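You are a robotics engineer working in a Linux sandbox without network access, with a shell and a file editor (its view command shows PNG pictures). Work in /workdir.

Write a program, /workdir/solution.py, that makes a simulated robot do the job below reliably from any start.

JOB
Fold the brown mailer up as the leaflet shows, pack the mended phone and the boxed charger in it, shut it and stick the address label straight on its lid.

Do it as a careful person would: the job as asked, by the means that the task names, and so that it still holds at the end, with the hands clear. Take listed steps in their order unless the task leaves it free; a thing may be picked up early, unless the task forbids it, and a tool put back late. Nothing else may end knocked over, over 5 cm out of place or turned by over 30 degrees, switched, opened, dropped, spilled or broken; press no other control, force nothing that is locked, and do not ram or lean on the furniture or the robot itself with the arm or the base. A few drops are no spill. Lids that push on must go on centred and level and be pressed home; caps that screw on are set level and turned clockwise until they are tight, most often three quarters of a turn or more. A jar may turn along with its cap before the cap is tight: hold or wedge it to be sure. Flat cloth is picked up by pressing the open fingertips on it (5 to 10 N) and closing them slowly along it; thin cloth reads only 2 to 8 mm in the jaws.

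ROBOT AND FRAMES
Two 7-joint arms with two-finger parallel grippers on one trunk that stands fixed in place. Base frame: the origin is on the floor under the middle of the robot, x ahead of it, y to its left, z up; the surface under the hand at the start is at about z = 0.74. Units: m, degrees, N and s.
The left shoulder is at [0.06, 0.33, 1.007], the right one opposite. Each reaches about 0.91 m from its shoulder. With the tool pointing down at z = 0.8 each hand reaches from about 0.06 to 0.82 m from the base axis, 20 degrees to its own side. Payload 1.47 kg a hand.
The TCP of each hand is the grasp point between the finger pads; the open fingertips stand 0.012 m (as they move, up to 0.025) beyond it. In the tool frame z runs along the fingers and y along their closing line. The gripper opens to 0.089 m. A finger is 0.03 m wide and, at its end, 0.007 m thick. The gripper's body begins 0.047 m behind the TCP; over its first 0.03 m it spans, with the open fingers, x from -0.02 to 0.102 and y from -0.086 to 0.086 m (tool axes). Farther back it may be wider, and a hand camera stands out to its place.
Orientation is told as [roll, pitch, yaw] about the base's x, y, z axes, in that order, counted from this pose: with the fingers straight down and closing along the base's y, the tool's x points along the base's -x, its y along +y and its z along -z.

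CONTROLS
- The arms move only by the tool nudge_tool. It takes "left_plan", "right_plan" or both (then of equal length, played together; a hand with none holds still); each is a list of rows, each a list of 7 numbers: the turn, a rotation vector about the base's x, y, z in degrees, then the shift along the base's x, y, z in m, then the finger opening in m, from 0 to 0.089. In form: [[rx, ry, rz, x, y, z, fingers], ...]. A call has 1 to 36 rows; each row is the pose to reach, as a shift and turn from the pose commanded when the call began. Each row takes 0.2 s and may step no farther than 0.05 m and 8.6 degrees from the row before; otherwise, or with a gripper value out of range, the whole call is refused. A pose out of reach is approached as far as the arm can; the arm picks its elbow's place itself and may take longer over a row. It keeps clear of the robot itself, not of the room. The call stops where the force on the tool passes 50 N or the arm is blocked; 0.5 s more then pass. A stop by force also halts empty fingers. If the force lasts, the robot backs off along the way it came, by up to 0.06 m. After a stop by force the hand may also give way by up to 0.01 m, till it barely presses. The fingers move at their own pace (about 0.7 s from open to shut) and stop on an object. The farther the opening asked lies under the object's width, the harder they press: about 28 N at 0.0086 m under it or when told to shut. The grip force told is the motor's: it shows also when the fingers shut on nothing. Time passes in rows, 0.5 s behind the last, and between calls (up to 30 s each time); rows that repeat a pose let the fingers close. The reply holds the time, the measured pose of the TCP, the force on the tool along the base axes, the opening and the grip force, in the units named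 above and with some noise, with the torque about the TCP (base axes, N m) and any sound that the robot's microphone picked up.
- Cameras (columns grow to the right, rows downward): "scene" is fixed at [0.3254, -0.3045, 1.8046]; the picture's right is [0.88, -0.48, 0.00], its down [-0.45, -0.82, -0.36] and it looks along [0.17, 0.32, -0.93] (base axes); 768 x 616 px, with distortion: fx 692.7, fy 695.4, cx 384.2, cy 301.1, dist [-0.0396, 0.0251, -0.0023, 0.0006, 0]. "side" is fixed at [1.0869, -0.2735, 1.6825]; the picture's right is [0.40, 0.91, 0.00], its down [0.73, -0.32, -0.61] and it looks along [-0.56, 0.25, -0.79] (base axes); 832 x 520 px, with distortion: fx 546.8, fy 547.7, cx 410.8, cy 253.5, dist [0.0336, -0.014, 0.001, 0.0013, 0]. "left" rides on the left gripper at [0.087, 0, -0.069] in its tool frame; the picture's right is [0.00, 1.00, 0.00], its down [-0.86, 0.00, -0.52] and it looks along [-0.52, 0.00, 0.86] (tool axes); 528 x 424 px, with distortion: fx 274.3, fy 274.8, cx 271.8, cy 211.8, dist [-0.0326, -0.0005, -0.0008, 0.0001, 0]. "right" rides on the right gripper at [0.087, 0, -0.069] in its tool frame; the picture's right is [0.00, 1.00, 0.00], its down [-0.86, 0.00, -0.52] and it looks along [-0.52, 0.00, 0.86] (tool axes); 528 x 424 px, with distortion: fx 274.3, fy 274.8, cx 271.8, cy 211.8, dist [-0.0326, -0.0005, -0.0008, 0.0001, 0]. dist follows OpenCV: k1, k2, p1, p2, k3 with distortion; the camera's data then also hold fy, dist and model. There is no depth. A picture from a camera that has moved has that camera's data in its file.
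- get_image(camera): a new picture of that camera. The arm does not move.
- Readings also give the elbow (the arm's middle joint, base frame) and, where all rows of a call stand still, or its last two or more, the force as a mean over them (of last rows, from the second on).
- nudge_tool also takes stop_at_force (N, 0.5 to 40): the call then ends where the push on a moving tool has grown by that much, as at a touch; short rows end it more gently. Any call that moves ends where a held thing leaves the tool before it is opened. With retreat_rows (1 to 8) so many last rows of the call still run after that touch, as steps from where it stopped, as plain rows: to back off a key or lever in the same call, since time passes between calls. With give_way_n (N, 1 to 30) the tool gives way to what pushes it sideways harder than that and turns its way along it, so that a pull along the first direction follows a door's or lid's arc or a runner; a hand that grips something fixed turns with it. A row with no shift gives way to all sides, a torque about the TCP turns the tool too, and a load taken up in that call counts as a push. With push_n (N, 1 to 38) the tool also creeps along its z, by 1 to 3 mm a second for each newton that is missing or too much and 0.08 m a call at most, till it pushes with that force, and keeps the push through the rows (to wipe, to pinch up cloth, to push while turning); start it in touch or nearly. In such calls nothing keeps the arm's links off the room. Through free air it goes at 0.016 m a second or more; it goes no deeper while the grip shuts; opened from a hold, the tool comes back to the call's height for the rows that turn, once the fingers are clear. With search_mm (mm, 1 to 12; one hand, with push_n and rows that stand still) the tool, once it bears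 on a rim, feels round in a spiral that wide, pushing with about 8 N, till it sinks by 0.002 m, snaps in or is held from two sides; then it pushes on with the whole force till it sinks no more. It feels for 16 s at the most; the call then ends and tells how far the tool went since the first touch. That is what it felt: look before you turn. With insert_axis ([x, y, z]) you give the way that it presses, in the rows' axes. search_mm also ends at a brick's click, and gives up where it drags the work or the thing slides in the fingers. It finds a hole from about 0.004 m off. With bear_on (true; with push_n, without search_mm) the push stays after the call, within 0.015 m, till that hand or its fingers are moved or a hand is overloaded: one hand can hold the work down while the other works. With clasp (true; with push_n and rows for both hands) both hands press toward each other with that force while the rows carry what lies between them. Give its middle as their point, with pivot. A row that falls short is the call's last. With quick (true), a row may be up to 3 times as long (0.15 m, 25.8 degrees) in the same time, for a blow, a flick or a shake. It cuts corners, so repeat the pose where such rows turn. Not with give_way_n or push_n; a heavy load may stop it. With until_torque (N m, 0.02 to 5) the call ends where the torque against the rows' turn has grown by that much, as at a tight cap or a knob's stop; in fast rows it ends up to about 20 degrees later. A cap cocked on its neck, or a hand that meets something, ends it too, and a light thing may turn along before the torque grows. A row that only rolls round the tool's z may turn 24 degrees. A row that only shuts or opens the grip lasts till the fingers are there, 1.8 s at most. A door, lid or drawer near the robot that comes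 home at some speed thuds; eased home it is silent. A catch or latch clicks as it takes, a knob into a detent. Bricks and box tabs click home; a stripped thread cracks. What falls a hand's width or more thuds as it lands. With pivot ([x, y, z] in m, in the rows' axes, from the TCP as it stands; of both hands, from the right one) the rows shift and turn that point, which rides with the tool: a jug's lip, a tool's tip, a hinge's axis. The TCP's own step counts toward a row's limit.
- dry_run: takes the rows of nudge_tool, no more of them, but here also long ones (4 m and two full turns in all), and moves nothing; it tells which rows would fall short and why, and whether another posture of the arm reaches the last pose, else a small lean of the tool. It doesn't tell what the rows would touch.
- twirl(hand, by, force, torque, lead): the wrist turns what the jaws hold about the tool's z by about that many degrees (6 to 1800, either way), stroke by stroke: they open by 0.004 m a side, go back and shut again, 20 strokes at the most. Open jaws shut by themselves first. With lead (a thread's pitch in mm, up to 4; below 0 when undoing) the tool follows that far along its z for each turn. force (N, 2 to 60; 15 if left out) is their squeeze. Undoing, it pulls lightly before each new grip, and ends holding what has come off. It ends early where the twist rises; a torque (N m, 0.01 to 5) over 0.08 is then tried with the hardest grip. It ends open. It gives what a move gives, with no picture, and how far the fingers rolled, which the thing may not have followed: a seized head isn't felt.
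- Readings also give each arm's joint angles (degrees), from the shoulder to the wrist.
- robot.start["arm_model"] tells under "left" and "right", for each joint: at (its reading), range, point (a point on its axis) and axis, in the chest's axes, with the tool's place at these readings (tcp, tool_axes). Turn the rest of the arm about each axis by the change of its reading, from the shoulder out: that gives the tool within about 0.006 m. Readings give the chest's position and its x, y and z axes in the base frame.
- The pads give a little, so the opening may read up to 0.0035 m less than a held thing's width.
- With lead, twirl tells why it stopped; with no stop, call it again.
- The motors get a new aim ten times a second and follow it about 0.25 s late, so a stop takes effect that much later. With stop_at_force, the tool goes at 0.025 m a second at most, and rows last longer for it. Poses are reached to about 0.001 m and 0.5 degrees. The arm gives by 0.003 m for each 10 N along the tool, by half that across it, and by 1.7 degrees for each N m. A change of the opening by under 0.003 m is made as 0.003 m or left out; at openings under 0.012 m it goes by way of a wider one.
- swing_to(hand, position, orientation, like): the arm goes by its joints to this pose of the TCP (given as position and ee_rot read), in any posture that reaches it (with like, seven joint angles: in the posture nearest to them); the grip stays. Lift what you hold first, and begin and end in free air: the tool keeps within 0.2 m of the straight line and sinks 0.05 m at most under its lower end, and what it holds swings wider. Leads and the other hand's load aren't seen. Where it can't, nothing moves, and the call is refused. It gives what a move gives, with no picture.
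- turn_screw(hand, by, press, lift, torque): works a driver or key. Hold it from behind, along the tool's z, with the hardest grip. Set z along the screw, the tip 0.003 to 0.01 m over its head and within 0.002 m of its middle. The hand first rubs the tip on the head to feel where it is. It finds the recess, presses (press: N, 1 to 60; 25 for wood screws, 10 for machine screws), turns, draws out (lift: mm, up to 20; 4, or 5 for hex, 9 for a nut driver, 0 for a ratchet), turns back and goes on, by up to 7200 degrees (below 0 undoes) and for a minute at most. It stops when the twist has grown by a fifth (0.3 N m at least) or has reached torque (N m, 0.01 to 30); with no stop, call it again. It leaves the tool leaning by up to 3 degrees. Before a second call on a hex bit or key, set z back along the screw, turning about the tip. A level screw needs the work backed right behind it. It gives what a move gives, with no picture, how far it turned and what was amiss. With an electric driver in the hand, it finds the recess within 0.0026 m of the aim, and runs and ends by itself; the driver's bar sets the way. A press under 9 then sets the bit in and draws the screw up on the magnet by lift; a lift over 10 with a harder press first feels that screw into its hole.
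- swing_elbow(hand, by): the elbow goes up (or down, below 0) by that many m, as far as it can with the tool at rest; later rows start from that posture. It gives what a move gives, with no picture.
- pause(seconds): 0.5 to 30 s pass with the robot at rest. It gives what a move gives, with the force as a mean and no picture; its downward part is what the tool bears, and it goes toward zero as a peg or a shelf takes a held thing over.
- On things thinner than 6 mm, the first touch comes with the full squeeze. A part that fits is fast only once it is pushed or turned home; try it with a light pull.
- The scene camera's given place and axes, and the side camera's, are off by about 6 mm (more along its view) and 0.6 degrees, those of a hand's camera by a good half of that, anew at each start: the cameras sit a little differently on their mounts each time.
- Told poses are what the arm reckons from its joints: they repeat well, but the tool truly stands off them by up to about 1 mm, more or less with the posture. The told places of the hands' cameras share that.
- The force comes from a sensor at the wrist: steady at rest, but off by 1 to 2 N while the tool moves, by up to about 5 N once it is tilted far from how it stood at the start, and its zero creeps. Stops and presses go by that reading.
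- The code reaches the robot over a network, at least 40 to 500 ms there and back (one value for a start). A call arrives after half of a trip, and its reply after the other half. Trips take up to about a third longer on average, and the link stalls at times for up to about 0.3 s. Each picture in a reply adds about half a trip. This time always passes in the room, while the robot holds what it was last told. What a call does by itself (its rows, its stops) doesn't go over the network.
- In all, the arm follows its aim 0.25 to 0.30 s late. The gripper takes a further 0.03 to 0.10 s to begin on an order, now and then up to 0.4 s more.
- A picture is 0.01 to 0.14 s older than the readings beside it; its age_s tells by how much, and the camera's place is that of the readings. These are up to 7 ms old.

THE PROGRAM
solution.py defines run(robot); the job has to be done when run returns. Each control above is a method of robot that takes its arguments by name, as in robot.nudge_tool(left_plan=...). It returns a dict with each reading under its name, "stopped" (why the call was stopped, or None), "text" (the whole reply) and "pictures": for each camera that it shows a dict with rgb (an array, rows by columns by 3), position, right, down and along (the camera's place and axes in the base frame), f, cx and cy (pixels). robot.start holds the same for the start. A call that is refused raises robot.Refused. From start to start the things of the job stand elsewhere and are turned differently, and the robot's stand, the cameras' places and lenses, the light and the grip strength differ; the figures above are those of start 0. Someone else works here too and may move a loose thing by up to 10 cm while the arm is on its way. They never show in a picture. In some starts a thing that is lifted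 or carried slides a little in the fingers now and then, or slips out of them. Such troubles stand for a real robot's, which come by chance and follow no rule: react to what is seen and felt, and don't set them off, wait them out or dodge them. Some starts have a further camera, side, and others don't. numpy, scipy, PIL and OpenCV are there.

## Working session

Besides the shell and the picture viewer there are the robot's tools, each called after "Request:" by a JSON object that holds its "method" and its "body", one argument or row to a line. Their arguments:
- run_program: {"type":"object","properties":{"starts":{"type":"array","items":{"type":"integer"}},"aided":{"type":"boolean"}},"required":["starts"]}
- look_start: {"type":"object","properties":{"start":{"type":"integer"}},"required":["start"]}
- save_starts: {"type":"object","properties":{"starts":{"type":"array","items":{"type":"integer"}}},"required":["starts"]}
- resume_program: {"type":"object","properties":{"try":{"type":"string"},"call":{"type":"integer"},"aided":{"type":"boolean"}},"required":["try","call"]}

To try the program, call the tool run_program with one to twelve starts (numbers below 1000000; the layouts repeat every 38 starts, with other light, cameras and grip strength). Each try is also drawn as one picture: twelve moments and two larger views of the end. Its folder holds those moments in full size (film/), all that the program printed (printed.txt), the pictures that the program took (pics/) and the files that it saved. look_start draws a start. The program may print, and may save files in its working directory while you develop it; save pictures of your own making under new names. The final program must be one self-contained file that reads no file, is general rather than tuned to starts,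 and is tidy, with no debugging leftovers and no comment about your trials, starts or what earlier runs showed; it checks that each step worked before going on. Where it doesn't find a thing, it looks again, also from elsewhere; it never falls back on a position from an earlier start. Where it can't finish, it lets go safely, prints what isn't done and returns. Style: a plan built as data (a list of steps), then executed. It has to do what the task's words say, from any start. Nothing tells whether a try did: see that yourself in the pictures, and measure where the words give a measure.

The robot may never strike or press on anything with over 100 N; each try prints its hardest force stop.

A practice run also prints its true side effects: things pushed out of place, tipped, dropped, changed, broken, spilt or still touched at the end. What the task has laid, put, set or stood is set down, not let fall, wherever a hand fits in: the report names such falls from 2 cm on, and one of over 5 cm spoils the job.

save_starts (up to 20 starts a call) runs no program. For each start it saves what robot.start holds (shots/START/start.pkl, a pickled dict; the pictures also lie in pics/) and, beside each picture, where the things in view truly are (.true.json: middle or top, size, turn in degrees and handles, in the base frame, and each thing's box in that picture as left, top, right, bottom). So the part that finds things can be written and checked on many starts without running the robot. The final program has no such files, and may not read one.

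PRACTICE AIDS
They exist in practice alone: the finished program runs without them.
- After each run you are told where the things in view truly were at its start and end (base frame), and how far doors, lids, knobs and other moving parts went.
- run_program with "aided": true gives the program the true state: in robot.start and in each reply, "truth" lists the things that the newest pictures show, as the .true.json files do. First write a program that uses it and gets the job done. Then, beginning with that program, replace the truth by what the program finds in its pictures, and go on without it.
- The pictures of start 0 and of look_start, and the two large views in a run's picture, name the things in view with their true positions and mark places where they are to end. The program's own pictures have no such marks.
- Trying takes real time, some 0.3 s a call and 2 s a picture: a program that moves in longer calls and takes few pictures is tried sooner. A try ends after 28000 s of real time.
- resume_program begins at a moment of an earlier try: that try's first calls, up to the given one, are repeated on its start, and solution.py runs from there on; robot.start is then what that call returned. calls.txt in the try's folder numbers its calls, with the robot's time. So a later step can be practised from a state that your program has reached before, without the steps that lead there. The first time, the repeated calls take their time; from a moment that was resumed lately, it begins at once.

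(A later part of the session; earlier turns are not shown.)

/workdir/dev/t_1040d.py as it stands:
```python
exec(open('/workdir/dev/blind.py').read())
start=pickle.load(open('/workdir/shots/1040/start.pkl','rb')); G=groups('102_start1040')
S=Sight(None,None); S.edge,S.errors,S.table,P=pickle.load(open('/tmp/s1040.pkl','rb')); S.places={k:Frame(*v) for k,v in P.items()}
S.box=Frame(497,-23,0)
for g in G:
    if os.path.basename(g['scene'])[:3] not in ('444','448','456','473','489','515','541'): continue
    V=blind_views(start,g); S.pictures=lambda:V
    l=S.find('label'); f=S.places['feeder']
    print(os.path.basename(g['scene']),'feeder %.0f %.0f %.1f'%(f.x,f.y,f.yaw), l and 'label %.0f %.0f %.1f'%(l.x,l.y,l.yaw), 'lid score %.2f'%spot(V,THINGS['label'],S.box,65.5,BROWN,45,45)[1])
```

View /workdir/dev/m.png

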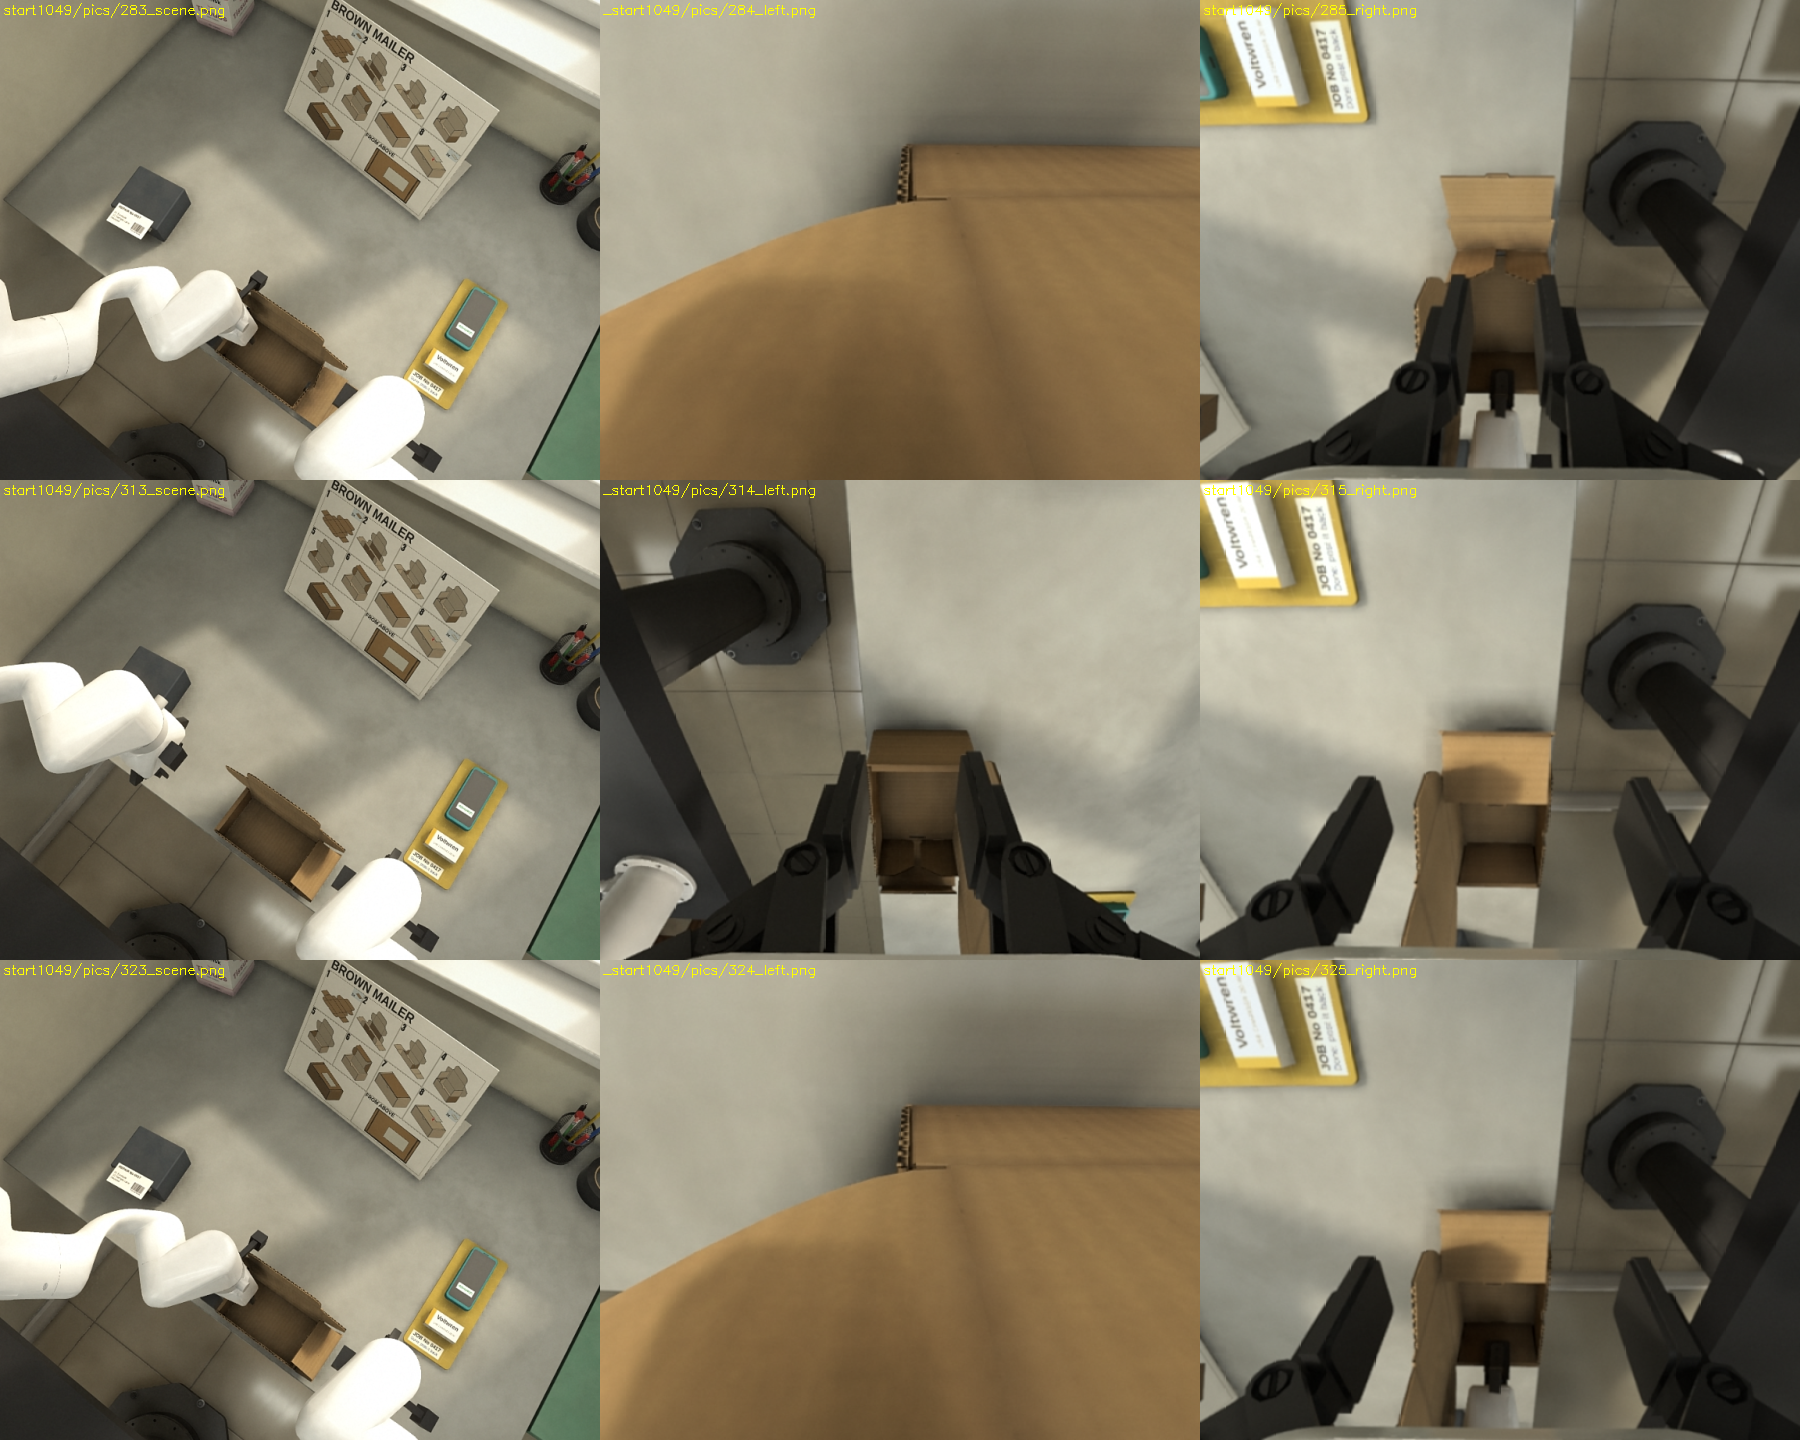

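Request:
{"method": "save_starts", "body": {
  "starts": [1049]
}}

```text
shots/1049: start.pkl, pics/000_scene.true.json, pics/000_right.true.json, pics/000_left.true.json, pics/000_side.true.json
```

```bash
cd /workdir; sed -i "s/os.path.basename(g\['scene'\])\[:3\] not in/os.path.basename(g.get('scene',''))[:3] not in/" dev/t_1040d.py; python dev/t_1040d.py; cat src/h_log.py; cat dev/mkres.py; ls runs | tail -32 | tr '\n' ' '
```

```text
444_scene.png feeder 629 278 2.4 label 581 276 1.8 lid score 0.11
448_scene.png feeder 628 277 2.8 label 580 274 1.7 lid score 0.12
456_scene.png feeder 597 201 40.2 None lid score 0.12
473_scene.png feeder 536 23 32.6 label 495 -23 17.0 lid score 0.80
489_scene.png feeder 547 5 22.5 label 501 -20 6.9 lid score 0.81
515_scene.png feeder 550 7 22.4 label 503 -19 6.8 lid score 0.81
541_scene.png feeder 551 5 20.8 label 505 -18 5.2 lid score 0.81
# ======== dev hook: logging and recording
import pickle,time,traceback
LOG=open('log.txt','w') if not globals().get('FAKE') else None
def log(*a):
    if LOG: print(*a,file=LOG,flush=True)
SH={'front wall':'F','back wall':'B','lid':'lid','tuck flap':'tuck','left front ear':'lfe','right front ear':'rfe','left back ear':'lbe','right back ear':'rbe','left outer wall':'lo','left wall top':'lt','left inner wall':'li','right outer wall':'ro','right wall top':'rt','right inner wall':'ri','left lid wing':'lw','right lid wing':'rw'}
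TN={'phone':('mended phone',90),'charger':('boxed charger',0),'label':('address label',90)}
def true_frame(T):
    m=T['brown mailer']; yaw=m['yaw']+90
    pts=[(T['brown mailer '+k]['pivot'][:2],v) for k,v in (('left outer wall',(0,.0933)),('right outer wall',(0,-.0933)),('front wall',(-.0515,0)),('back wall',(.0515,0))) if 'pivot' in T.get('brown mailer '+k,{})]+[(m['centre'][:2],(0,0))]
    A=np.array([p for p,_ in pts]); B=np.array([v for _,v in pts])
    if np.ptp(B,axis=0).max()>0.15:
        a=A-A.mean(0); c=B-B.mean(0); yaw=np.degrees(np.arctan2((c[:,0]*a[:,1]-c[:,1]*a[:,0]).sum(),(a*c).sum()))
    o=1000*(A.mean(0)-rot(Z,yaw)[:2,:2]@B.mean(0))
    return Frame(o[0],o[1],wrap(yaw))
def true_folds(T): return {k:T['brown mailer '+k]['now'] for k in SH if 'now' in T.get('brown mailer '+k,{})}
def true_thing(T,name):
    t=T[TN[name][0]]; return Frame(1000*t['centre'][0],1000*t['centre'][1],wrap(t['yaw']+TN[name][1])),1000*t['foot_top_z'][0]-TABLE
def hands(arms,F):
    out=''
    for h in SIDE:
        p,R=arms.measured(h); out+=' | %s %.0f %.0f %.0f F%.0f %.0f %.0f o%.1f'%(SIDE[h][0],*F.local(p+R[:,2]*finger_length(arms.opening(h))),*arms.force(h),arms.opening(h))
    return out
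def err(F,G,per=360): d=G.local(F.origin); return 'e(%.1f %.1f %.1f)'%(d[0],d[1],wrap(F.yaw-G.yaw,per))
def caller():
    return '/'.join(f.name for f in traceback.extract_stack()[-8:-2] if f.name not in('run','attempt','see','<module>','hold','track','grab','find','g','move','go','settle','record','_note','_attempt','pictures'))[-36:]
def xyz(F): return float(F.x),float(F.y),float(F.yaw)
class Spy:
    def __init__(s,r): s.r=r; s.start=r.start; s.Refused=r.Refused; s.calls=0; s.n=0; s.T={}; s.P={}; s.rec=[]; s.states=[]; s.notes=[]
    def __getattr__(s,n):
        f=getattr(s.r,n)
        def g(**k):
            try: r=f(**k)
            except s.Refused as e:
                if n!='get_image': log('   REFUSED',n,str(e)[:300])
                raise
            s.calls+=1
            if n=='get_image':
                s.T.update({t['name']:t for t in r.get('truth',[])}); s.P[k['camera']]=s.n; s.n+=1
            else:
                notes=[l for l in r['text'].split('\n') if not l.startswith(('clock','left_','right_','chest','left joints','right joints','stops so far','hardest','truth'))]
                if notes: log('   note[%s]:'%caller(),str(notes)[:200])
                if r['left_elbow'][1]>.44: log('   ELBOW',caller(),r['left_elbow'])
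            return r
        return g
    def save(s): pickle.dump(dict(rec=s.rec,states=s.states,start={k:v for k,v in s.start.items() if k!='pictures'}),open('rec.pkl','wb'))
MARKS=[]
_fit,_spot=fit,spot
def fit(*a,**k): r=_fit(*a,**k); MARKS.append('%d/%d'%(r.matched,r.seen)); return r
def spot(*a,**k): r=_spot(*a,**k); MARKS.append('s%.2f'%r[1]); return r
_Sight=Sight
class Sight(_Sight):
    def record(s,kind,**extra):
        spy=s.robot; spy.rec.append(dict(kind=kind,where=caller(),pics=spy.P,truth=spy.T,now={k:v for k,v in s.arms.now.items() if k not in('pictures','truth')},prior=xyz(s.box),expected=dict(s.expected),**extra))
        spy.T,spy.P={},{}; spy.save(); return spy.rec[-1]
    def pictures(s,cameras=CAMERAS):
        v=super().pictures(cameras); s.record('survey' if 'survey' in caller() else 'look'); return v
    def tell(s,kind,extra='',**more):
        r=s.robot.rec[-1]; r.update(more); T=r['truth']; r['kind']=r['kind'] if r['kind']=='survey' else kind; txt='%.0f %.0f %.1f '%xyz(s.box)
        if 'brown mailer' in T:
            F=true_frame(T); TF=true_folds(T); txt='%.0f %.0f %.1f '%xyz(F)+err(s.box,F)+(' TILT%d'%T['brown mailer']['tilt'] if T['brown mailer'].get('tilt',0)>1 else '')
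            txt+=''.join(' %s=%.0f'%(SH[k],v)+('/%.0f'%s.folds[k] if abs(s.folds[k]-v)>6 and kind=='track' else '') for k,v in TF.items() if abs(v)>3 or abs(s.folds[k]-v)>6)
        else: txt+=' '.join('%s~%.0f'%(SH[k],v) for k,v in s.folds.items() if abs(v)>3)
        log('%3d %4.0fs %s [%s]'%(len(s.robot.rec)-1,s.arms.now['clock'],kind,r['where']),' '.join(MARKS),extra,txt,hands(s.arms,s.box)); MARKS.clear()
    def survey(s,views):
        try: super().survey(views)
        finally: s.tell('survey','edge %.1f'%s.edge+str({k:np.round(xyz(v)).tolist() for k,v in s.places.items()}))
    def track(s,folds,finished=True):
        ok=super().track(folds,finished); s.tell('track','' if ok else 'LOST',folds=folds); return ok
    def find(s,name):
        p=super().find(name); T=s.robot.rec[-1]['truth']; t=T.get(TN[name][0])
        s.tell('find','%s %s '%(name,p and np.round(xyz(p)).tolist())+(err(p,true_thing(T,name)[0],180) if p and t else '')+(' true %s y%s t%s z%s'%(t['centre'],t['yaw'],t['tilt'],t['foot_top_z']) if t else ''),name=name); return p
def _note(job,tag):
    if globals().get('FAKE'): return 'style' in tag and G_STYLES.append(tag)
    if 'truth' in job.robot.start and tag in NOTES:
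        try: job.robot.get_image(camera='side')
        except job.robot.Refused: job.robot.get_image(camera='scene')
        job.sight.record('note'); T=job.robot.rec[-1]['truth']; t=T.get('address label')
        job.sight.tell('note',tag+(' label %s y%s t%s'%(t['centre'],t['yaw'],t['tilt']) if t and tag in('near','pressed','withdrawn') else ''))
    else: log('     ',tag,hands(job.arms,job.box))
NOTES=('near','withdrawn')
G_STYLES=[]
Job.note=_note
_run=run; _attempt=attempt
def state(job):
    s=job.sight; GR={BASE:'BASE',SIDE_WALL:'SIDE_WALL',FRONT_WALL:'FRONT_WALL'}
    return dict(errors=np.array(s.errors).tolist(),table={k:v.tolist() for k,v in s.table.items()},box=xyz(s.box),edge=float(s.edge),places={k:xyz(v) for k,v in s.places.items()},
        expected={k:float(v) for k,v in s.expected.items()},folds={k:float(v) for k,v in s.folds.items()},holding=job.holding and (GR[job.holding[0]],job.holding[1]),locked=list(job.locked),
        pose={h:job.arms.pose[h].tolist() for h in SIDE},aim={h:[a.tolist() for a in job.arms.aim[h]] for h in SIDE},now={k:v for k,v in job.arms.now.items() if k not in('pictures','truth','arm_model')})
def attempt(job,step):
    if not globals().get('FAKE'):
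        job.robot.states.append(dict(step=step.name,call=job.robot.calls,**state(job))); job.robot.save(); log('==',step.name,'@%d'%job.robot.calls)
    amiss=_attempt(job,step)
    if amiss: log('   AMISS',amiss)
    return amiss
def run(robot):
    t=time.time()
    try: _run(robot if globals().get('FAKE') else Spy(robot))
    except Exception: log(traceback.format_exc()); raise
    log('real',time.time()-t)
import sys,pickle
# mkres.py run k FROM UPTO setup
R=pickle.load(open(f'/workdir/runs/{sys.argv[1]}/rec.pkl','rb')); k=int(sys.argv[2]); T={}
for r in R['rec'][:k+1]: T.update(r['truth'])
SH=[n[13:] for n in T if n.startswith('brown mailer ') and 'now' in T[n]]
first={}
for r in R['rec']:
    for n in ('address label','mended phone','boxed charger'):
        if n in r['truth']: first.setdefault(n,r['truth'][n])
open('/workdir/src/h_cfg.py','w').write(f"AM={R['start']['arm_model']!r}\nKNOWN={first!r}\nFOLDS={ {n:T['brown mailer '+n]['now'] for n in SH}!r}\nFROM={sys.argv[3]!r}\nUPTO={sys.argv[4]!r}\ndef SETUP(job):\n    {sys.argv[5]}\n")
094_start121 094_start125 094_start132 094_start136 095_start133 095_start138 095_start139 095_start142 096_start105 096_start138 096_start139 096_start177 097_start139 097_start148 097_start155 097_start186 098_start224 098_start225 098_start231 098_start238 099_start1028 099_start1034 099_start1041 099_start1052 101_start1027 101_start1030 101_start1032 101_start1079 102_start1039 102_start1040 102_start1049 102_start1053 
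```

```bash
cd /workdir; for r in runs/09[3-8]_start*; do echo $r; grep -n -i -B3 -A1 "click" $r/log.txt | cut -c1-170 | head -12; done | head -150
```

```text
runs/093_start105
58-      dragged  | l 10 76 34 F-5 8 14 o60.0 | r -52 -60 39 F2 -3 0 o2.7
59-      second push  | l 7 85 39 F-1 -1 2 o17.9 | r -53 -57 39 F0 1 -1 o3.0
60-      lock  | l -13 124 12 F-0 -7 13 o89.3 | r -53 -55 39 F1 6 -2 o2.7
61:   note[roll_side]: ['heard: click']
62-      lock  | l -13 124 9 F-3 -5 20 o88.9 | r -53 -55 39 F1 7 -4 o2.7
--
71-      dragged  | l 2 91 36 F-0 3 9 o9.5 | r 7 -77 28 F2 -7 3 o58.9
72-      second push  | l 2 91 36 F-0 2 9 o9.5 | r 6 -86 39 F2 -0 1 o18.2
73-      lock  | l 1 88 36 F-1 -2 7 o9.5 | r -12 -125 12 F3 7 10 o89.3
74:   note[roll_side]: ['heard: click']
75-      lock  | l 1 88 36 F-0 -1 7 o9.5 | r -12 -125 9 F1 5 17 o89.3
runs/093_start76
61-      second push  | l 7 86 39 F0 0 3 o18.4 | r -54 -59 36 F-0 -1 7 o2.9
62-      lock  | l -14 124 12 F0 -7 12 o89.3 | r -55 -57 36 F-1 2 7 o3.2
63-      lock  | l -14 124 9 F-1 -6 18 o88.9 | r -55 -56 36 F-0 2 6 o3.2
64:   note[roll_side]: ['heard: click']
65-      lock  | l -14 124 8 F-4 -4 24 o88.9 | r -55 -56 36 F0 2 5 o3.2
--
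73-      dragged  | l 3 91 36 F-0 2 9 o9.7 | r 7 -76 28 F-2 -6 4 o59.0
74-      second push  | l 2 90 36 F1 2 7 o9.7 | r 6 -86 39 F0 -0 2 o18.4
75-      lock  | l 1 87 36 F-1 -2 8 o9.7 | r -12 -126 11 F3 6 11 o89.3
76:   note[roll_side]: ['heard: click']
77-      lock  | l 1 87 36 F-0 -2 8 o9.7 | r -12 -126 8 F0 4 16 o89.3
runs/093_start93
57-      second push  | l 6 85 39 F0 1 2 o18.7 | r -54 -60 38 F0 -2 10 o2.7
58-      lock  | l -12 124 13 F2 -5 12 o89.1 | r -55 -57 38 F0 1 9 o3.1
59-      lock  | l -12 124 10 F-2 -4 17 o89.1 | r -55 -57 38 F0 1 9 o3.1
60:   note[roll_side]: ['heard: click']
61-      lock  | l -12 124 8 F-3 -4 21 o88.7 | r -55 -57 38 F1 1 8 o3.1
--
71-      second push  | l 2 91 37 F-2 4 11 o9.5 | r 6 -86 39 F1 -0 2 o18.0
72-      lock  | l 0 88 37 F-1 -0 9 o9.5 | r -12 -125 13 F2 6 12 o89.1
73-      lock  | l 0 88 37 F-2 0 10 o9.5 | r -13 -125 9 F0 5 16 o89.1
74:   note[roll_side]: ['heard: click']
75-      lock  | l 0 88 37 F-1 -0 8 o9.5 | r -12 -125 7 F-2 4 21 o88.7
runs/093_start97
66-      dragged  | l 9 75 33 F-4 8 14 o60.0 | r -54 -61 37 F1 -5 1 o3.2
67-      second push  | l 7 86 38 F-1 -0 2 o18.8 | r -53 -59 38 F1 1 -0 o2.9
68-      lock  | l -14 124 11 F-0 -5 14 o89.1 | r -54 -57 37 F1 7 -0 o3.2
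69:   note[roll_side]: ['heard: click']
70-      lock  | l -14 124 9 F-2 -4 20 o88.7 | r -54 -57 37 F1 7 -1 o3.2
--
79-      dragged  | l 1 91 36 F-1 4 10 o9.7 | r 7 -76 28 F-0 -8 6 o58.3
80-      second push  | l 1 91 36 F0 3 10 o9.7 | r 6 -86 38 F0 -0 -0 o18.8
81-      lock  | l -0 88 36 F-1 -1 9 o9.7 | r -11 -125 11 F3 7 12 o89.1
82:   note[roll_side]: ['heard: click']
83-      lock  | l -0 88 36 F0 -2 8 o9.7 | r -11 -125 9 F-1 6 19 o89.1
runs/094_start121
60-      dragged  | l 9 75 34 F-6 9 15 o62.0 | r -52 -58 38 F-0 -2 10 o3.3
61-      second push  | l 6 86 38 F0 1 2 o18.7 | r -52 -58 37 F-0 -1 10 o2.9
62-      lock  | l -15 124 11 F-1 -6 14 o89.1 | r -52 -55 37 F0 5 7 o3.3
63:   note[roll_side]: ['heard: click']
64-      lock  | l -15 124 8 F-3 -6 20 o88.9 | r -52 -55 37 F0 5 7 o3.3
--
72-      dragged  | l 2 89 36 F-1 2 12 o9.7 | r 7 -77 29 F-3 -8 8 o60.5
73-      second push  | l 2 89 36 F-0 2 12 o9.7 | r 6 -86 38 F-0 -2 3 o18.7
74-      lock  | l 1 88 36 F0 -0 11 o9.7 | r -12 -126 10 F2 6 12 o89.1
75:   note[roll_side]: ['heard: click']
76-      lock  | l 1 87 36 F0 -0 10 o9.7 | r -12 -125 8 F-1 4 19 o89.1
runs/094_start125
58-   note[roll_side]: ['stopped in row 5 (left hand): the held thing left the tool; the commanded pose is now the measured one']
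59-      second push  | l 7 86 38 F-1 -1 3 o18.4 | r -52 -59 38 F-0 1 -0 o2.9
60-      lock  | l -14 124 11 F0 -8 13 o89.3 | r -53 -56 38 F0 7 -3 o3.2
61:   note[roll_side]: ['heard: click']
62-      lock  | l -14 124 9 F-3 -6 21 o88.9 | r -53 -56 38 F0 7 -4 o3.2
--
72-   note[roll_side]: ['stopped in row 5 (right hand): the held thing left the tool; the commanded pose is now the measured one']
73-      second push  | l 3 89 37 F-1 -0 0 o9.7 | r 6 -86 38 F-0 -0 1 o18.7
74-      lock  | l 2 88 37 F-1 -4 0 o9.7 | r -13 -125 11 F1 6 10 o89.3
75:   note[roll_side]: ['heard: click']
76-      lock  | l 2 88 37 F-1 -4 0 o9.7 | r -13 -125 9 F-1 4 17 o89.3
runs/094_start132
70-      dragged  | l 9 76 33 F-4 7 13 o61.6 | r -54 -60 38 F0 -1 8 o3.2
71-      second push  | l 7 86 38 F1 0 2 o18.5 | r -54 -60 37 F0 -1 8 o2.8
72-      lock  | l -12 124 11 F1 -8 12 o89.2 | r -55 -57 37 F-1 3 7 o3.2
73:   note[roll_side]: ['heard: click']
74-      lock  | l -12 124 9 F-3 -6 20 o89.2 | r -55 -57 37 F0 3 6 o3.2
--
83-      dragged  | l 2 91 37 F-1 3 11 o9.5 | r 7 -76 27 F-0 -5 4 o58.4
84-      second push  | l 2 91 37 F-0 2 10 o9.5 | r 6 -85 38 F-0 0 2 o18.9
85-      lock  | l 1 89 37 F-0 -2 9 o9.5 | r -13 -124 11 F1 6 10 o89.2
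86:   note[roll_side]: ['heard: click']
87-      lock  | l 1 89 37 F0 -2 9 o9.5 | r -13 -124 9 F-0 6 16 o89.2
runs/094_start136
69-   note[roll_side]: ['stopped in row 5 (left hand): the held thing left the tool; the commanded pose is now the measured one']
70-      second push  | l 7 85 39 F-0 0 3 o18.3 | r -52 -59 37 F0 0 0 o3.2
71-      lock  | l -14 124 11 F-1 -6 13 o89.2 | r -52 -56 37 F1 7 1 o2.8
72:   note[roll_side]: ['heard: click']
73-      lock  | l -14 124 9 F-3 -5 20 o88.8 | r -52 -56 37 F0 7 0 o2.8
--
81-      dragged  | l 0 91 36 F-1 2 10 o9.7 | r 7 -76 27 F1 -6 2 o59.2
82-      second push  | l 1 91 36 F-1 2 10 o9.7 | r 6 -86 38 F1 -1 2 o18.8
83-      lock  | l 1 88 36 F0 -2 8 o9.7 | r -13 -125 10 F2 7 11 o89.2
84:   note[roll_side]: ['heard: click']
85-      lock  | l 1 88 36 F0 -2 8 o9.7 | r -13 -125 8 F-1 6 20 o89.2
runs/095_start133
57-      dragged  | l 9 74 34 F-4 7 15 o58.9 | r -52 -60 39 F2 -4 1 o3.2
58-      second push  | l 7 85 39 F1 0 2 o19.2 | r -53 -59 39 F-1 -1 0 o3.2
59-      lock  | l -14 124 11 F-0 -7 12 o89.3 | r -52 -56 39 F0 6 -3 o2.9
60:   note[roll_side]: ['heard: click']
61-      lock  | l -13 124 9 F-3 -5 19 o88.8 | r -52 -56 39 F0 6 -2 o2.9
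--
70-      dragged  | l 2 91 36 F-1 3 9 o9.6 | r 7 -75 29 F-3 -6 9 o56.8
71-      second push  | l 2 90 36 F-0 2 9 o9.6 | r 6 -86 38 F1 -1 2 o18.9
72-      lock  | l 1 88 36 F-1 -1 8 o9.6 | r -12 -125 11 F2 7 11 o89.3
73:   note[roll_side]: ['heard: click']
74-      lock  | l 1 88 36 F-0 -1 8 o9.6 | r -13 -125 9 F-1 6 19 o89.3
runs/095_start138
57-      dragged  | l 9 76 33 F-4 8 12 o58.9 | r -52 -59 38 F-0 -3 12 o3.2
58-      second push  | l 7 86 39 F-1 1 3 o18.7 | r -52 -59 38 F-0 -2 10 o3.2
59-      lock  | l -14 125 11 F-0 -6 13 o89.3 | r -53 -57 38 F-0 1 10 o3.2
60:   note[roll_side]: ['heard: click']
61-      lock  | l -14 125 9 F-2 -4 18 o88.7 | r -53 -57 37 F0 1 8 o3.2
--
70-      dragged  | l 1 91 37 F-1 2 11 o9.5 | r 7 -75 30 F-2 -6 9 o56.9
71-      second push  | l 1 91 37 F0 2 9 o9.5 | r 6 -86 38 F0 -1 2 o17.6
72-      lock  | l 1 89 37 F-0 -1 9 o9.5 | r -12 -125 10 F1 6 11 o89.3
73:   note[roll_side]: ['heard: click']
74-      lock  | l 1 89 37 F-0 -1 9 o9.5 | r -12 -125 9 F-1 4 18 o89.3
runs/095_start139
66-   note[roll_side]: ['stopped in row 5 (left hand): the held thing left the tool; the commanded pose is now the measured one']
67-      second push  | l 6 85 39 F-0 -1 2 o19.2 | r -52 -59 37 F1 1 0 o2.7
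68-      lock  | l -14 124 11 F1 -8 13 o89.1 | r -52 -56 37 F1 8 0 o3.3
69:   note[roll_side]: ['heard: click']
70-      lock  | l -14 123 9 F-1 -6 20 o88.8 | r -52 -56 37 F1 8 0 o3.3
--
79-      dragged  | l 3 90 37 F-1 3 12 o9.6 | r 7 -76 29 F-1 -8 7 o56.7
80-      second push  | l 3 90 37 F0 3 12 o9.6 | r 6 -86 38 F1 -1 1 o16.8
81-      lock  | l 3 88 37 F0 -0 10 o9.6 | r -13 -125 11 F2 8 11 o89.1
82:   note[roll_side]: ['heard: click']
83-      lock  | l 3 88 37 F0 -0 10 o9.6 | r -13 -125 9 F-1 6 19 o89.1
runs/095_start142
64-      dragged  | l 8 75 33 F-4 6 11 o60.8 | r -53 -60 37 F1 -2 9 o3.1
65-      second push  | l 7 86 38 F0 -0 1 o18.5 | r -53 -59 37 F0 -2 9 o2.8
66-      lock  | l -14 124 11 F0 -7 12 o89.3 | r -54 -57 36 F-0 3 7 o3.1
67:   note[roll_side]: ['heard: click']
68-      lock  | l -14 124 8 F-2 -5 19 o88.8 | r -54 -57 36 F0 2 6 o3.1
--
78-      second push  | l 2 91 36 F0 2 9 o9.5 | r 6 -86 38 F1 -0 2 o18.8
79-      lock  | l 1 89 36 F-0 -1 8 o9.5 | r -12 -125 11 F2 7 12 o89.3
80-      lock  | l 1 89 36 F-0 -1 8 o9.5 | r -12 -125 8 F-1 6 17 o89.3
81:   note[roll_side]: ['heard: click']
82-      lock  | l 1 89 36 F0 -1 8 o9.5 | r -12 -125 7 F-4 4 24 o88.8
runs/096_start105
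runs/096_start138
runs/096_start139
runs/096_start177
runs/097_start139
runs/097_start148
```

```bash
cd /workdir; cat src/mk; ls src; sed -n 147,335p solution.py; sed -n 974,994p solution.py; cat src/h_res.py 2>/dev/null; grep -n "job.note" src/c_steps.py | head -40
```

```text
#!/bin/sh
# mk [hooks]: with no hook the notes are left out
cd /workdir/src
if [ $# = 0 ]; then cat a_base.py b_shape.py b_sight.py c_steps.py | grep -v 'job\.note(' > ../solution.py
else cat a_base.py b_shape.py b_sight.py c_steps.py "$@" > ../solution.py; fi
python3 -c "compile(open('../solution.py').read(),'s','exec')"; date
a_base.py
b_shape.py
b_sight.py
c_steps.py
h_cfg.py
h_log.py
h_res.py
h_truth.py
mk
class Arms:
    """Moves both hands through poses and keeps the newest readings."""

    def __init__(self, robot):
        self.robot, self.now, self.clicks = robot, robot.start, 0
        self.pose, self.aim = {}, {}
        for hand in SIDE:
            opening = min(self.opening(hand), 89)
            self.pose[hand] = np.array([0, 0, 0, 180, 0, 0, opening if opening > 4 else 0], float)
            self.sync(hand)

    def measured(self, hand):
        turn = Rotation.from_euler('xyz', self.now[SIDE[hand] + '_ee_rot'], degrees=True)
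        return 1000 * np.array(self.now[SIDE[hand] + '_position']), turn.as_matrix() @ DOWN

    def opening(self, hand):
        return 1000 * self.now[SIDE[hand] + '_opening']

    def force(self, hand):
        return np.array(self.now[SIDE[hand] + '_ft_force'])

    def joints(self, hand):
        return np.array(self.now[SIDE[hand] + '_joint angles'], float)

    def sync(self, hand):
        """Take the measured pose as the commanded one."""
        place, axes = self.aim[hand] = self.measured(hand)
        self.pose[hand] = pose_like(self.pose[hand], place + axes[:, 2] * finger_length(self.pose[hand][6]), axes)

    def rows(self, ways, step, turn):
        """Cut the ways of one or both hands into rows of at most this step and turn."""
        rows, last = [], {hand: self.pose[hand] for hand in ways}
        for i in range(max(map(len, ways.values()))):
            goal = {hand: way[min(i, len(way) - 1)] for hand, way in ways.items()}
            need = max(max(np.linalg.norm(tcp(goal[h])[0] - tcp(last[h])[0]) / step,
                           np.linalg.norm(goal[h][3:6] - last[h][3:6]) / turn) for h in ways)
            count = max(1, int(np.ceil(need - 1e-6)))
            rows += [{h: last[h] + (goal[h] - last[h]) * k / count for h in ways} for k in range(1, count + 1)]
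            last = goal
        return rows

    def plan_row(self, hand, pose):
        place, axes = tcp(pose)
        return [*turn_between(self.aim[hand][1], axes).tolist(), *((place - self.aim[hand][0]) / 1000).tolist(),
                float(np.clip(pose[6], 0, 89)) / 1000]

    def move(self, ways, step=40, turn=7.5, dwell=0, loaded=False, **options):
        """Go through the poses {hand: [pose, ...]}.  Tells whether the end was reached without an asked-for stop."""
        rows = self.rows(ways, step, turn)
        rows += rows[-1:] * dwell
        setbacks = 0
        while rows:
            far = [any(np.linalg.norm(turn_between(self.aim[h][1], attitude(row[h]))) > 170 for h in ways)
                   for row in rows[:36]]
            part = rows[:far.index(True)] if any(far) else rows[:36]
            plans = {SIDE[h] + '_plan': [self.plan_row(h, row[h]) for row in part] for h in ways}
            self.now = self.robot.nudge_tool(**plans, **options)
            self.clicks += 'heard: click' in self.now['text']
            short = re.search(r'out of reach.*', self.now['text'])
            why = self.now['stopped'] or (short and short.group())
            for hand in ways:
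                self.pose[hand], self.aim[hand] = part[-1][hand], tcp(part[-1][hand])
                if why or 'push_n' in options:
                    self.sync(hand)
            if not why:
                rows = rows[len(part):]
                continue
            if 'as was asked' in why:
                return False
            setbacks += 1
            if setbacks > 6 or not ('out of reach' in why or 'left the tool' in why and not loaded):
                raise Trouble(why)
            rest = rows[int(re.search(r'row (\d+)', why).group(1)) - ('left the tool' in why):]
            rows = self.rows({h: [row[h] for row in rest] for h in ways}, step, turn) if rest else []
        return True

    def go(self, hand, *way, **options):
        return self.move({hand: way}, **options)

    def settle(self, hand, *way, **options):
        """Move, come to rest and count from the measured pose."""
        self.go(hand, *way, dwell=1, **options)
        self.sync(hand)

    def bear(self, hand, force):
        """Press straight down and keep pressing."""
        self.go(hand, self.pose[hand], dwell=4, push_n=force, bear_on=True, insert_axis=[0, 0, -1])

    def press(self, hand, pose, force):
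        self.settle(hand, raised(pose, 20), raised(pose, 3))
        self.bear(hand, force / 2)
        self.bear(hand, force)

    def lift(self, hand, by=25):
        self.settle(hand, raised(self.pose[hand], by), step=15)

    def chain(self, hand, joints):
        """The TCP, the tool's axes, and each joint's axis and place at these joint angles."""
        model = self.robot.start['arm_model'][SIDE[hand]]
        turn, shift, axes, points = np.eye(3), 1000 * np.array(self.robot.start['chest position']), [], []
        for axis, point, zero, angle in zip(np.array(model['axis']), 1000 * np.array(model['point']), model['at'], joints):
            axes.append(turn @ axis)
            points.append(turn @ point + shift)
            own = rot(axis / np.linalg.norm(axis), angle - zero)
            turn, shift = turn @ own, shift + turn @ (point - own @ point)
        return (turn @ model['tcp'] * 1000 + shift, turn @ np.array(model['tool_axes']).T,
                np.array(axes), np.array(points))

    def solve(self, hand, pose, joints):
        """Joint angles near the given ones that reach the pose with the third joint kept, and the miss."""
        place, axes = tcp(pose)
        joints, free = np.array(joints, float), [0, 1, 3, 4, 5, 6]
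        for _ in range(60):
            at, tool, hinges, points = self.chain(hand, joints)
            miss = np.r_[place - at, 200 * np.radians(turn_between(tool, axes))]
            if np.abs(miss).max() < 1:
                break
            slope = np.vstack([np.cross(hinges, at - points).T, 200 * hinges.T])[:, free]
            change = slope.T @ np.linalg.solve(slope @ slope.T + 100 * np.eye(6), miss)
            joints[free] += np.degrees(change) * min(1, 0.4 / np.abs(change).max())
            joints[[4, 6]] = wrap(joints[[4, 6]])
            joints[[3, 5]] = np.clip(joints[[3, 5]], (20, 2 if joints[5] > 0 else -95), 178)
        return joints, np.abs(miss).max()

    def posture(self, hand, pose):
        """The elbow-up posture for a pose with the least twisted forearm."""
        found = [self.solve(hand, pose, [20, 10, 0, 130, twist, 50, 0]) for twist in (0, 90, -90)]
        return min(found, key=lambda f: (round(f[1] / 10), abs(f[0][4])))[0]

    def swing(self, hand, pose, posture=None):
        """Go by the joints, through free air, with the opening as it is."""
        pose = opened(pose, self.pose[hand][6])
        place, axes = tcp(pose)
        posture = self.posture(hand, pose) if posture is None else posture
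        try:
            self.now = self.robot.swing_to(
                hand=SIDE[hand], position=(place / 1000).tolist(), like=posture.tolist(),
                orientation=Rotation.from_matrix(axes @ DOWN).as_euler('xyz', degrees=True).tolist())
        except self.robot.Refused:
            self.walk(hand, pose, posture)
        self.pose[hand], self.aim[hand] = pose, (place, axes)
        if self.now['stopped'] or np.linalg.norm(self.measured(hand)[0] - place) > 25:
            self.sync(hand)
            raise Trouble(self.now['stopped'] or 'the hand has not come to its place')

    def walk(self, hand, pose, posture):
        """Lead the tool by rows along the way that the joints would take it, but hardly lower than its ends."""
        way, lowest = [self.pose[hand]], min(pose[2], self.pose[hand][2]) - 25
        for joints in np.linspace(self.joints(hand), posture, 17)[1:-1]:
            place, axes = self.chain(hand, joints)[:2]
            tip = place + axes[:, 2] * finger_length(pose[6])
            way.append(pose_like(way[-1], np.maximum(tip, (-np.inf, -np.inf, lowest)), axes))
        self.go(hand, *way[1:], pose_like(way[-1], pose[:3], attitude(pose)), dwell=1)

    def travel(self, hand, pose):
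        """Go through free air: straight where the hand hardly turns, else by the joints."""
        if np.linalg.norm(pose[3:6] - self.pose[hand][3:6]) < 25:
            self.go(hand, pose)
        else:
            self.swing(hand, pose)

    def lowest(self, hand, start, end):
        """How low above the table the TCP comes between two postures."""
        return min(self.chain(hand, joints)[0][2] for joints in np.linspace(start, end, 9)) - TABLE

    def safe_postures(self, hand, way, wall):
        """The postures at the first pose that reach the whole way clear of joint limits, table and a wall at this y."""
        found = []
        for twist, bend in ((0, -50), (90, 50), (-90, 50), (170, 50), (-170, 50)):
            chain = [[20, 10, 0, 130, twist, bend, 0]]
            for pose in way:
                joints, miss = self.solve(hand, pose, chain[-1])
                points = self.chain(hand, joints)[3]
                if (miss > 1 or joints[3] > 168 or abs(joints[4]) > 168 or abs(joints[6]) > 160
                        or not 12 < abs(joints[5]) < (120 if joints[5] > 0 else 88)
                        or len(chain) > 1 and np.abs(joints - chain[-1]).max() > 60
                        or points[3:6, 1].max() > wall or points[5, 2] < TABLE + 90):
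                    break
                chain.append(joints)
            else:
                found.append(chain[1])
        return found


# ---------------------------------------------------------------- the shapes of the things

CARD = 3.0
Panel = namedtuple('Panel', 'parent hinge toward corners')

def take_side_wall(job, hand):
    """Pinch a finished double wall from above."""
    arms = job.arms
    wait(job, hand, 180, 40)
    box = job.see()
    arms.go(hand, *[box.pose(hand, at, 180, opening=40) for at in ((-10, 170, 170), (0, 90, 130), (0, 90, 38))], dwell=1)
    arms.go(hand, box.pose(hand, (0, 90, 38)), dwell=3)
    arms.go(hand, box.pose(hand, (0, 90, 32)), step=3, dwell=1)
    if not 6 < arms.opening(hand) < 14:
        raise Trouble('the side wall is not between the fingers')
    job.see()


def release_side_wall(job, hand):
    arms, box = job.arms, job.box
    arms.go(hand, raised(arms.pose[hand], 5))
    arms.go(hand, opened(arms.pose[hand], 36), dwell=2)
    arms.go(hand, box.pose(hand, (-4, 90, 130), opening=36), box.pose(hand, (-10, 170, 170), opening=36),
            beside(box, hand, 200, 36))


# ======== resume hook
def run(robot):
    robot=Spy(robot); t=time.time()
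    if 'arm_model' not in robot.start:
        log('no model'); robot.start['arm_model']=AM; robot.start.setdefault('chest position',[0,0,1.007])
    T={}
    for c in ('scene','side','left','right'):
        try: T.update({x['name']:x for x in robot.get_image(camera=c)['truth']})
        except robot.Refused: pass
    for k,v in KNOWN.items(): T.setdefault(k,v)
    robot.start['truth']=list(T.values())
    job=Job(robot); job.sight.folds.update(FOLDS); job.sight.folds.update(true_folds(T)); job.sight.first.update(KNOWN)
    SETUP(job)
    for step in PLAN[[s.name for s in PLAN].index(FROM):]:
        amiss=attempt(job,step)
        if amiss or step.name==UPTO: break
    log('real',time.time()-t)
254:        job.note('preload')
258:        job.note('dragged blank')
438:    job.note(f'style room {goal.x} {goal.y} {crowding(job, goal, ROLL_WORK):.0f} {handy(job.box)}')
453:    job.note('pushed')
486:    job.note('first push')
490:    job.note('squeezed')
493:    job.note('dragged')
499:    job.note('second push')
505:        job.note('lock')
535:    job.note('wing pinched')
783:        job.note(f'style {swivel} {pitch} {pick.round()} {lay.round()}')
814:    job.note('near')
818:    job.note('pressed')
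822:    job.note('withdrawn')
```

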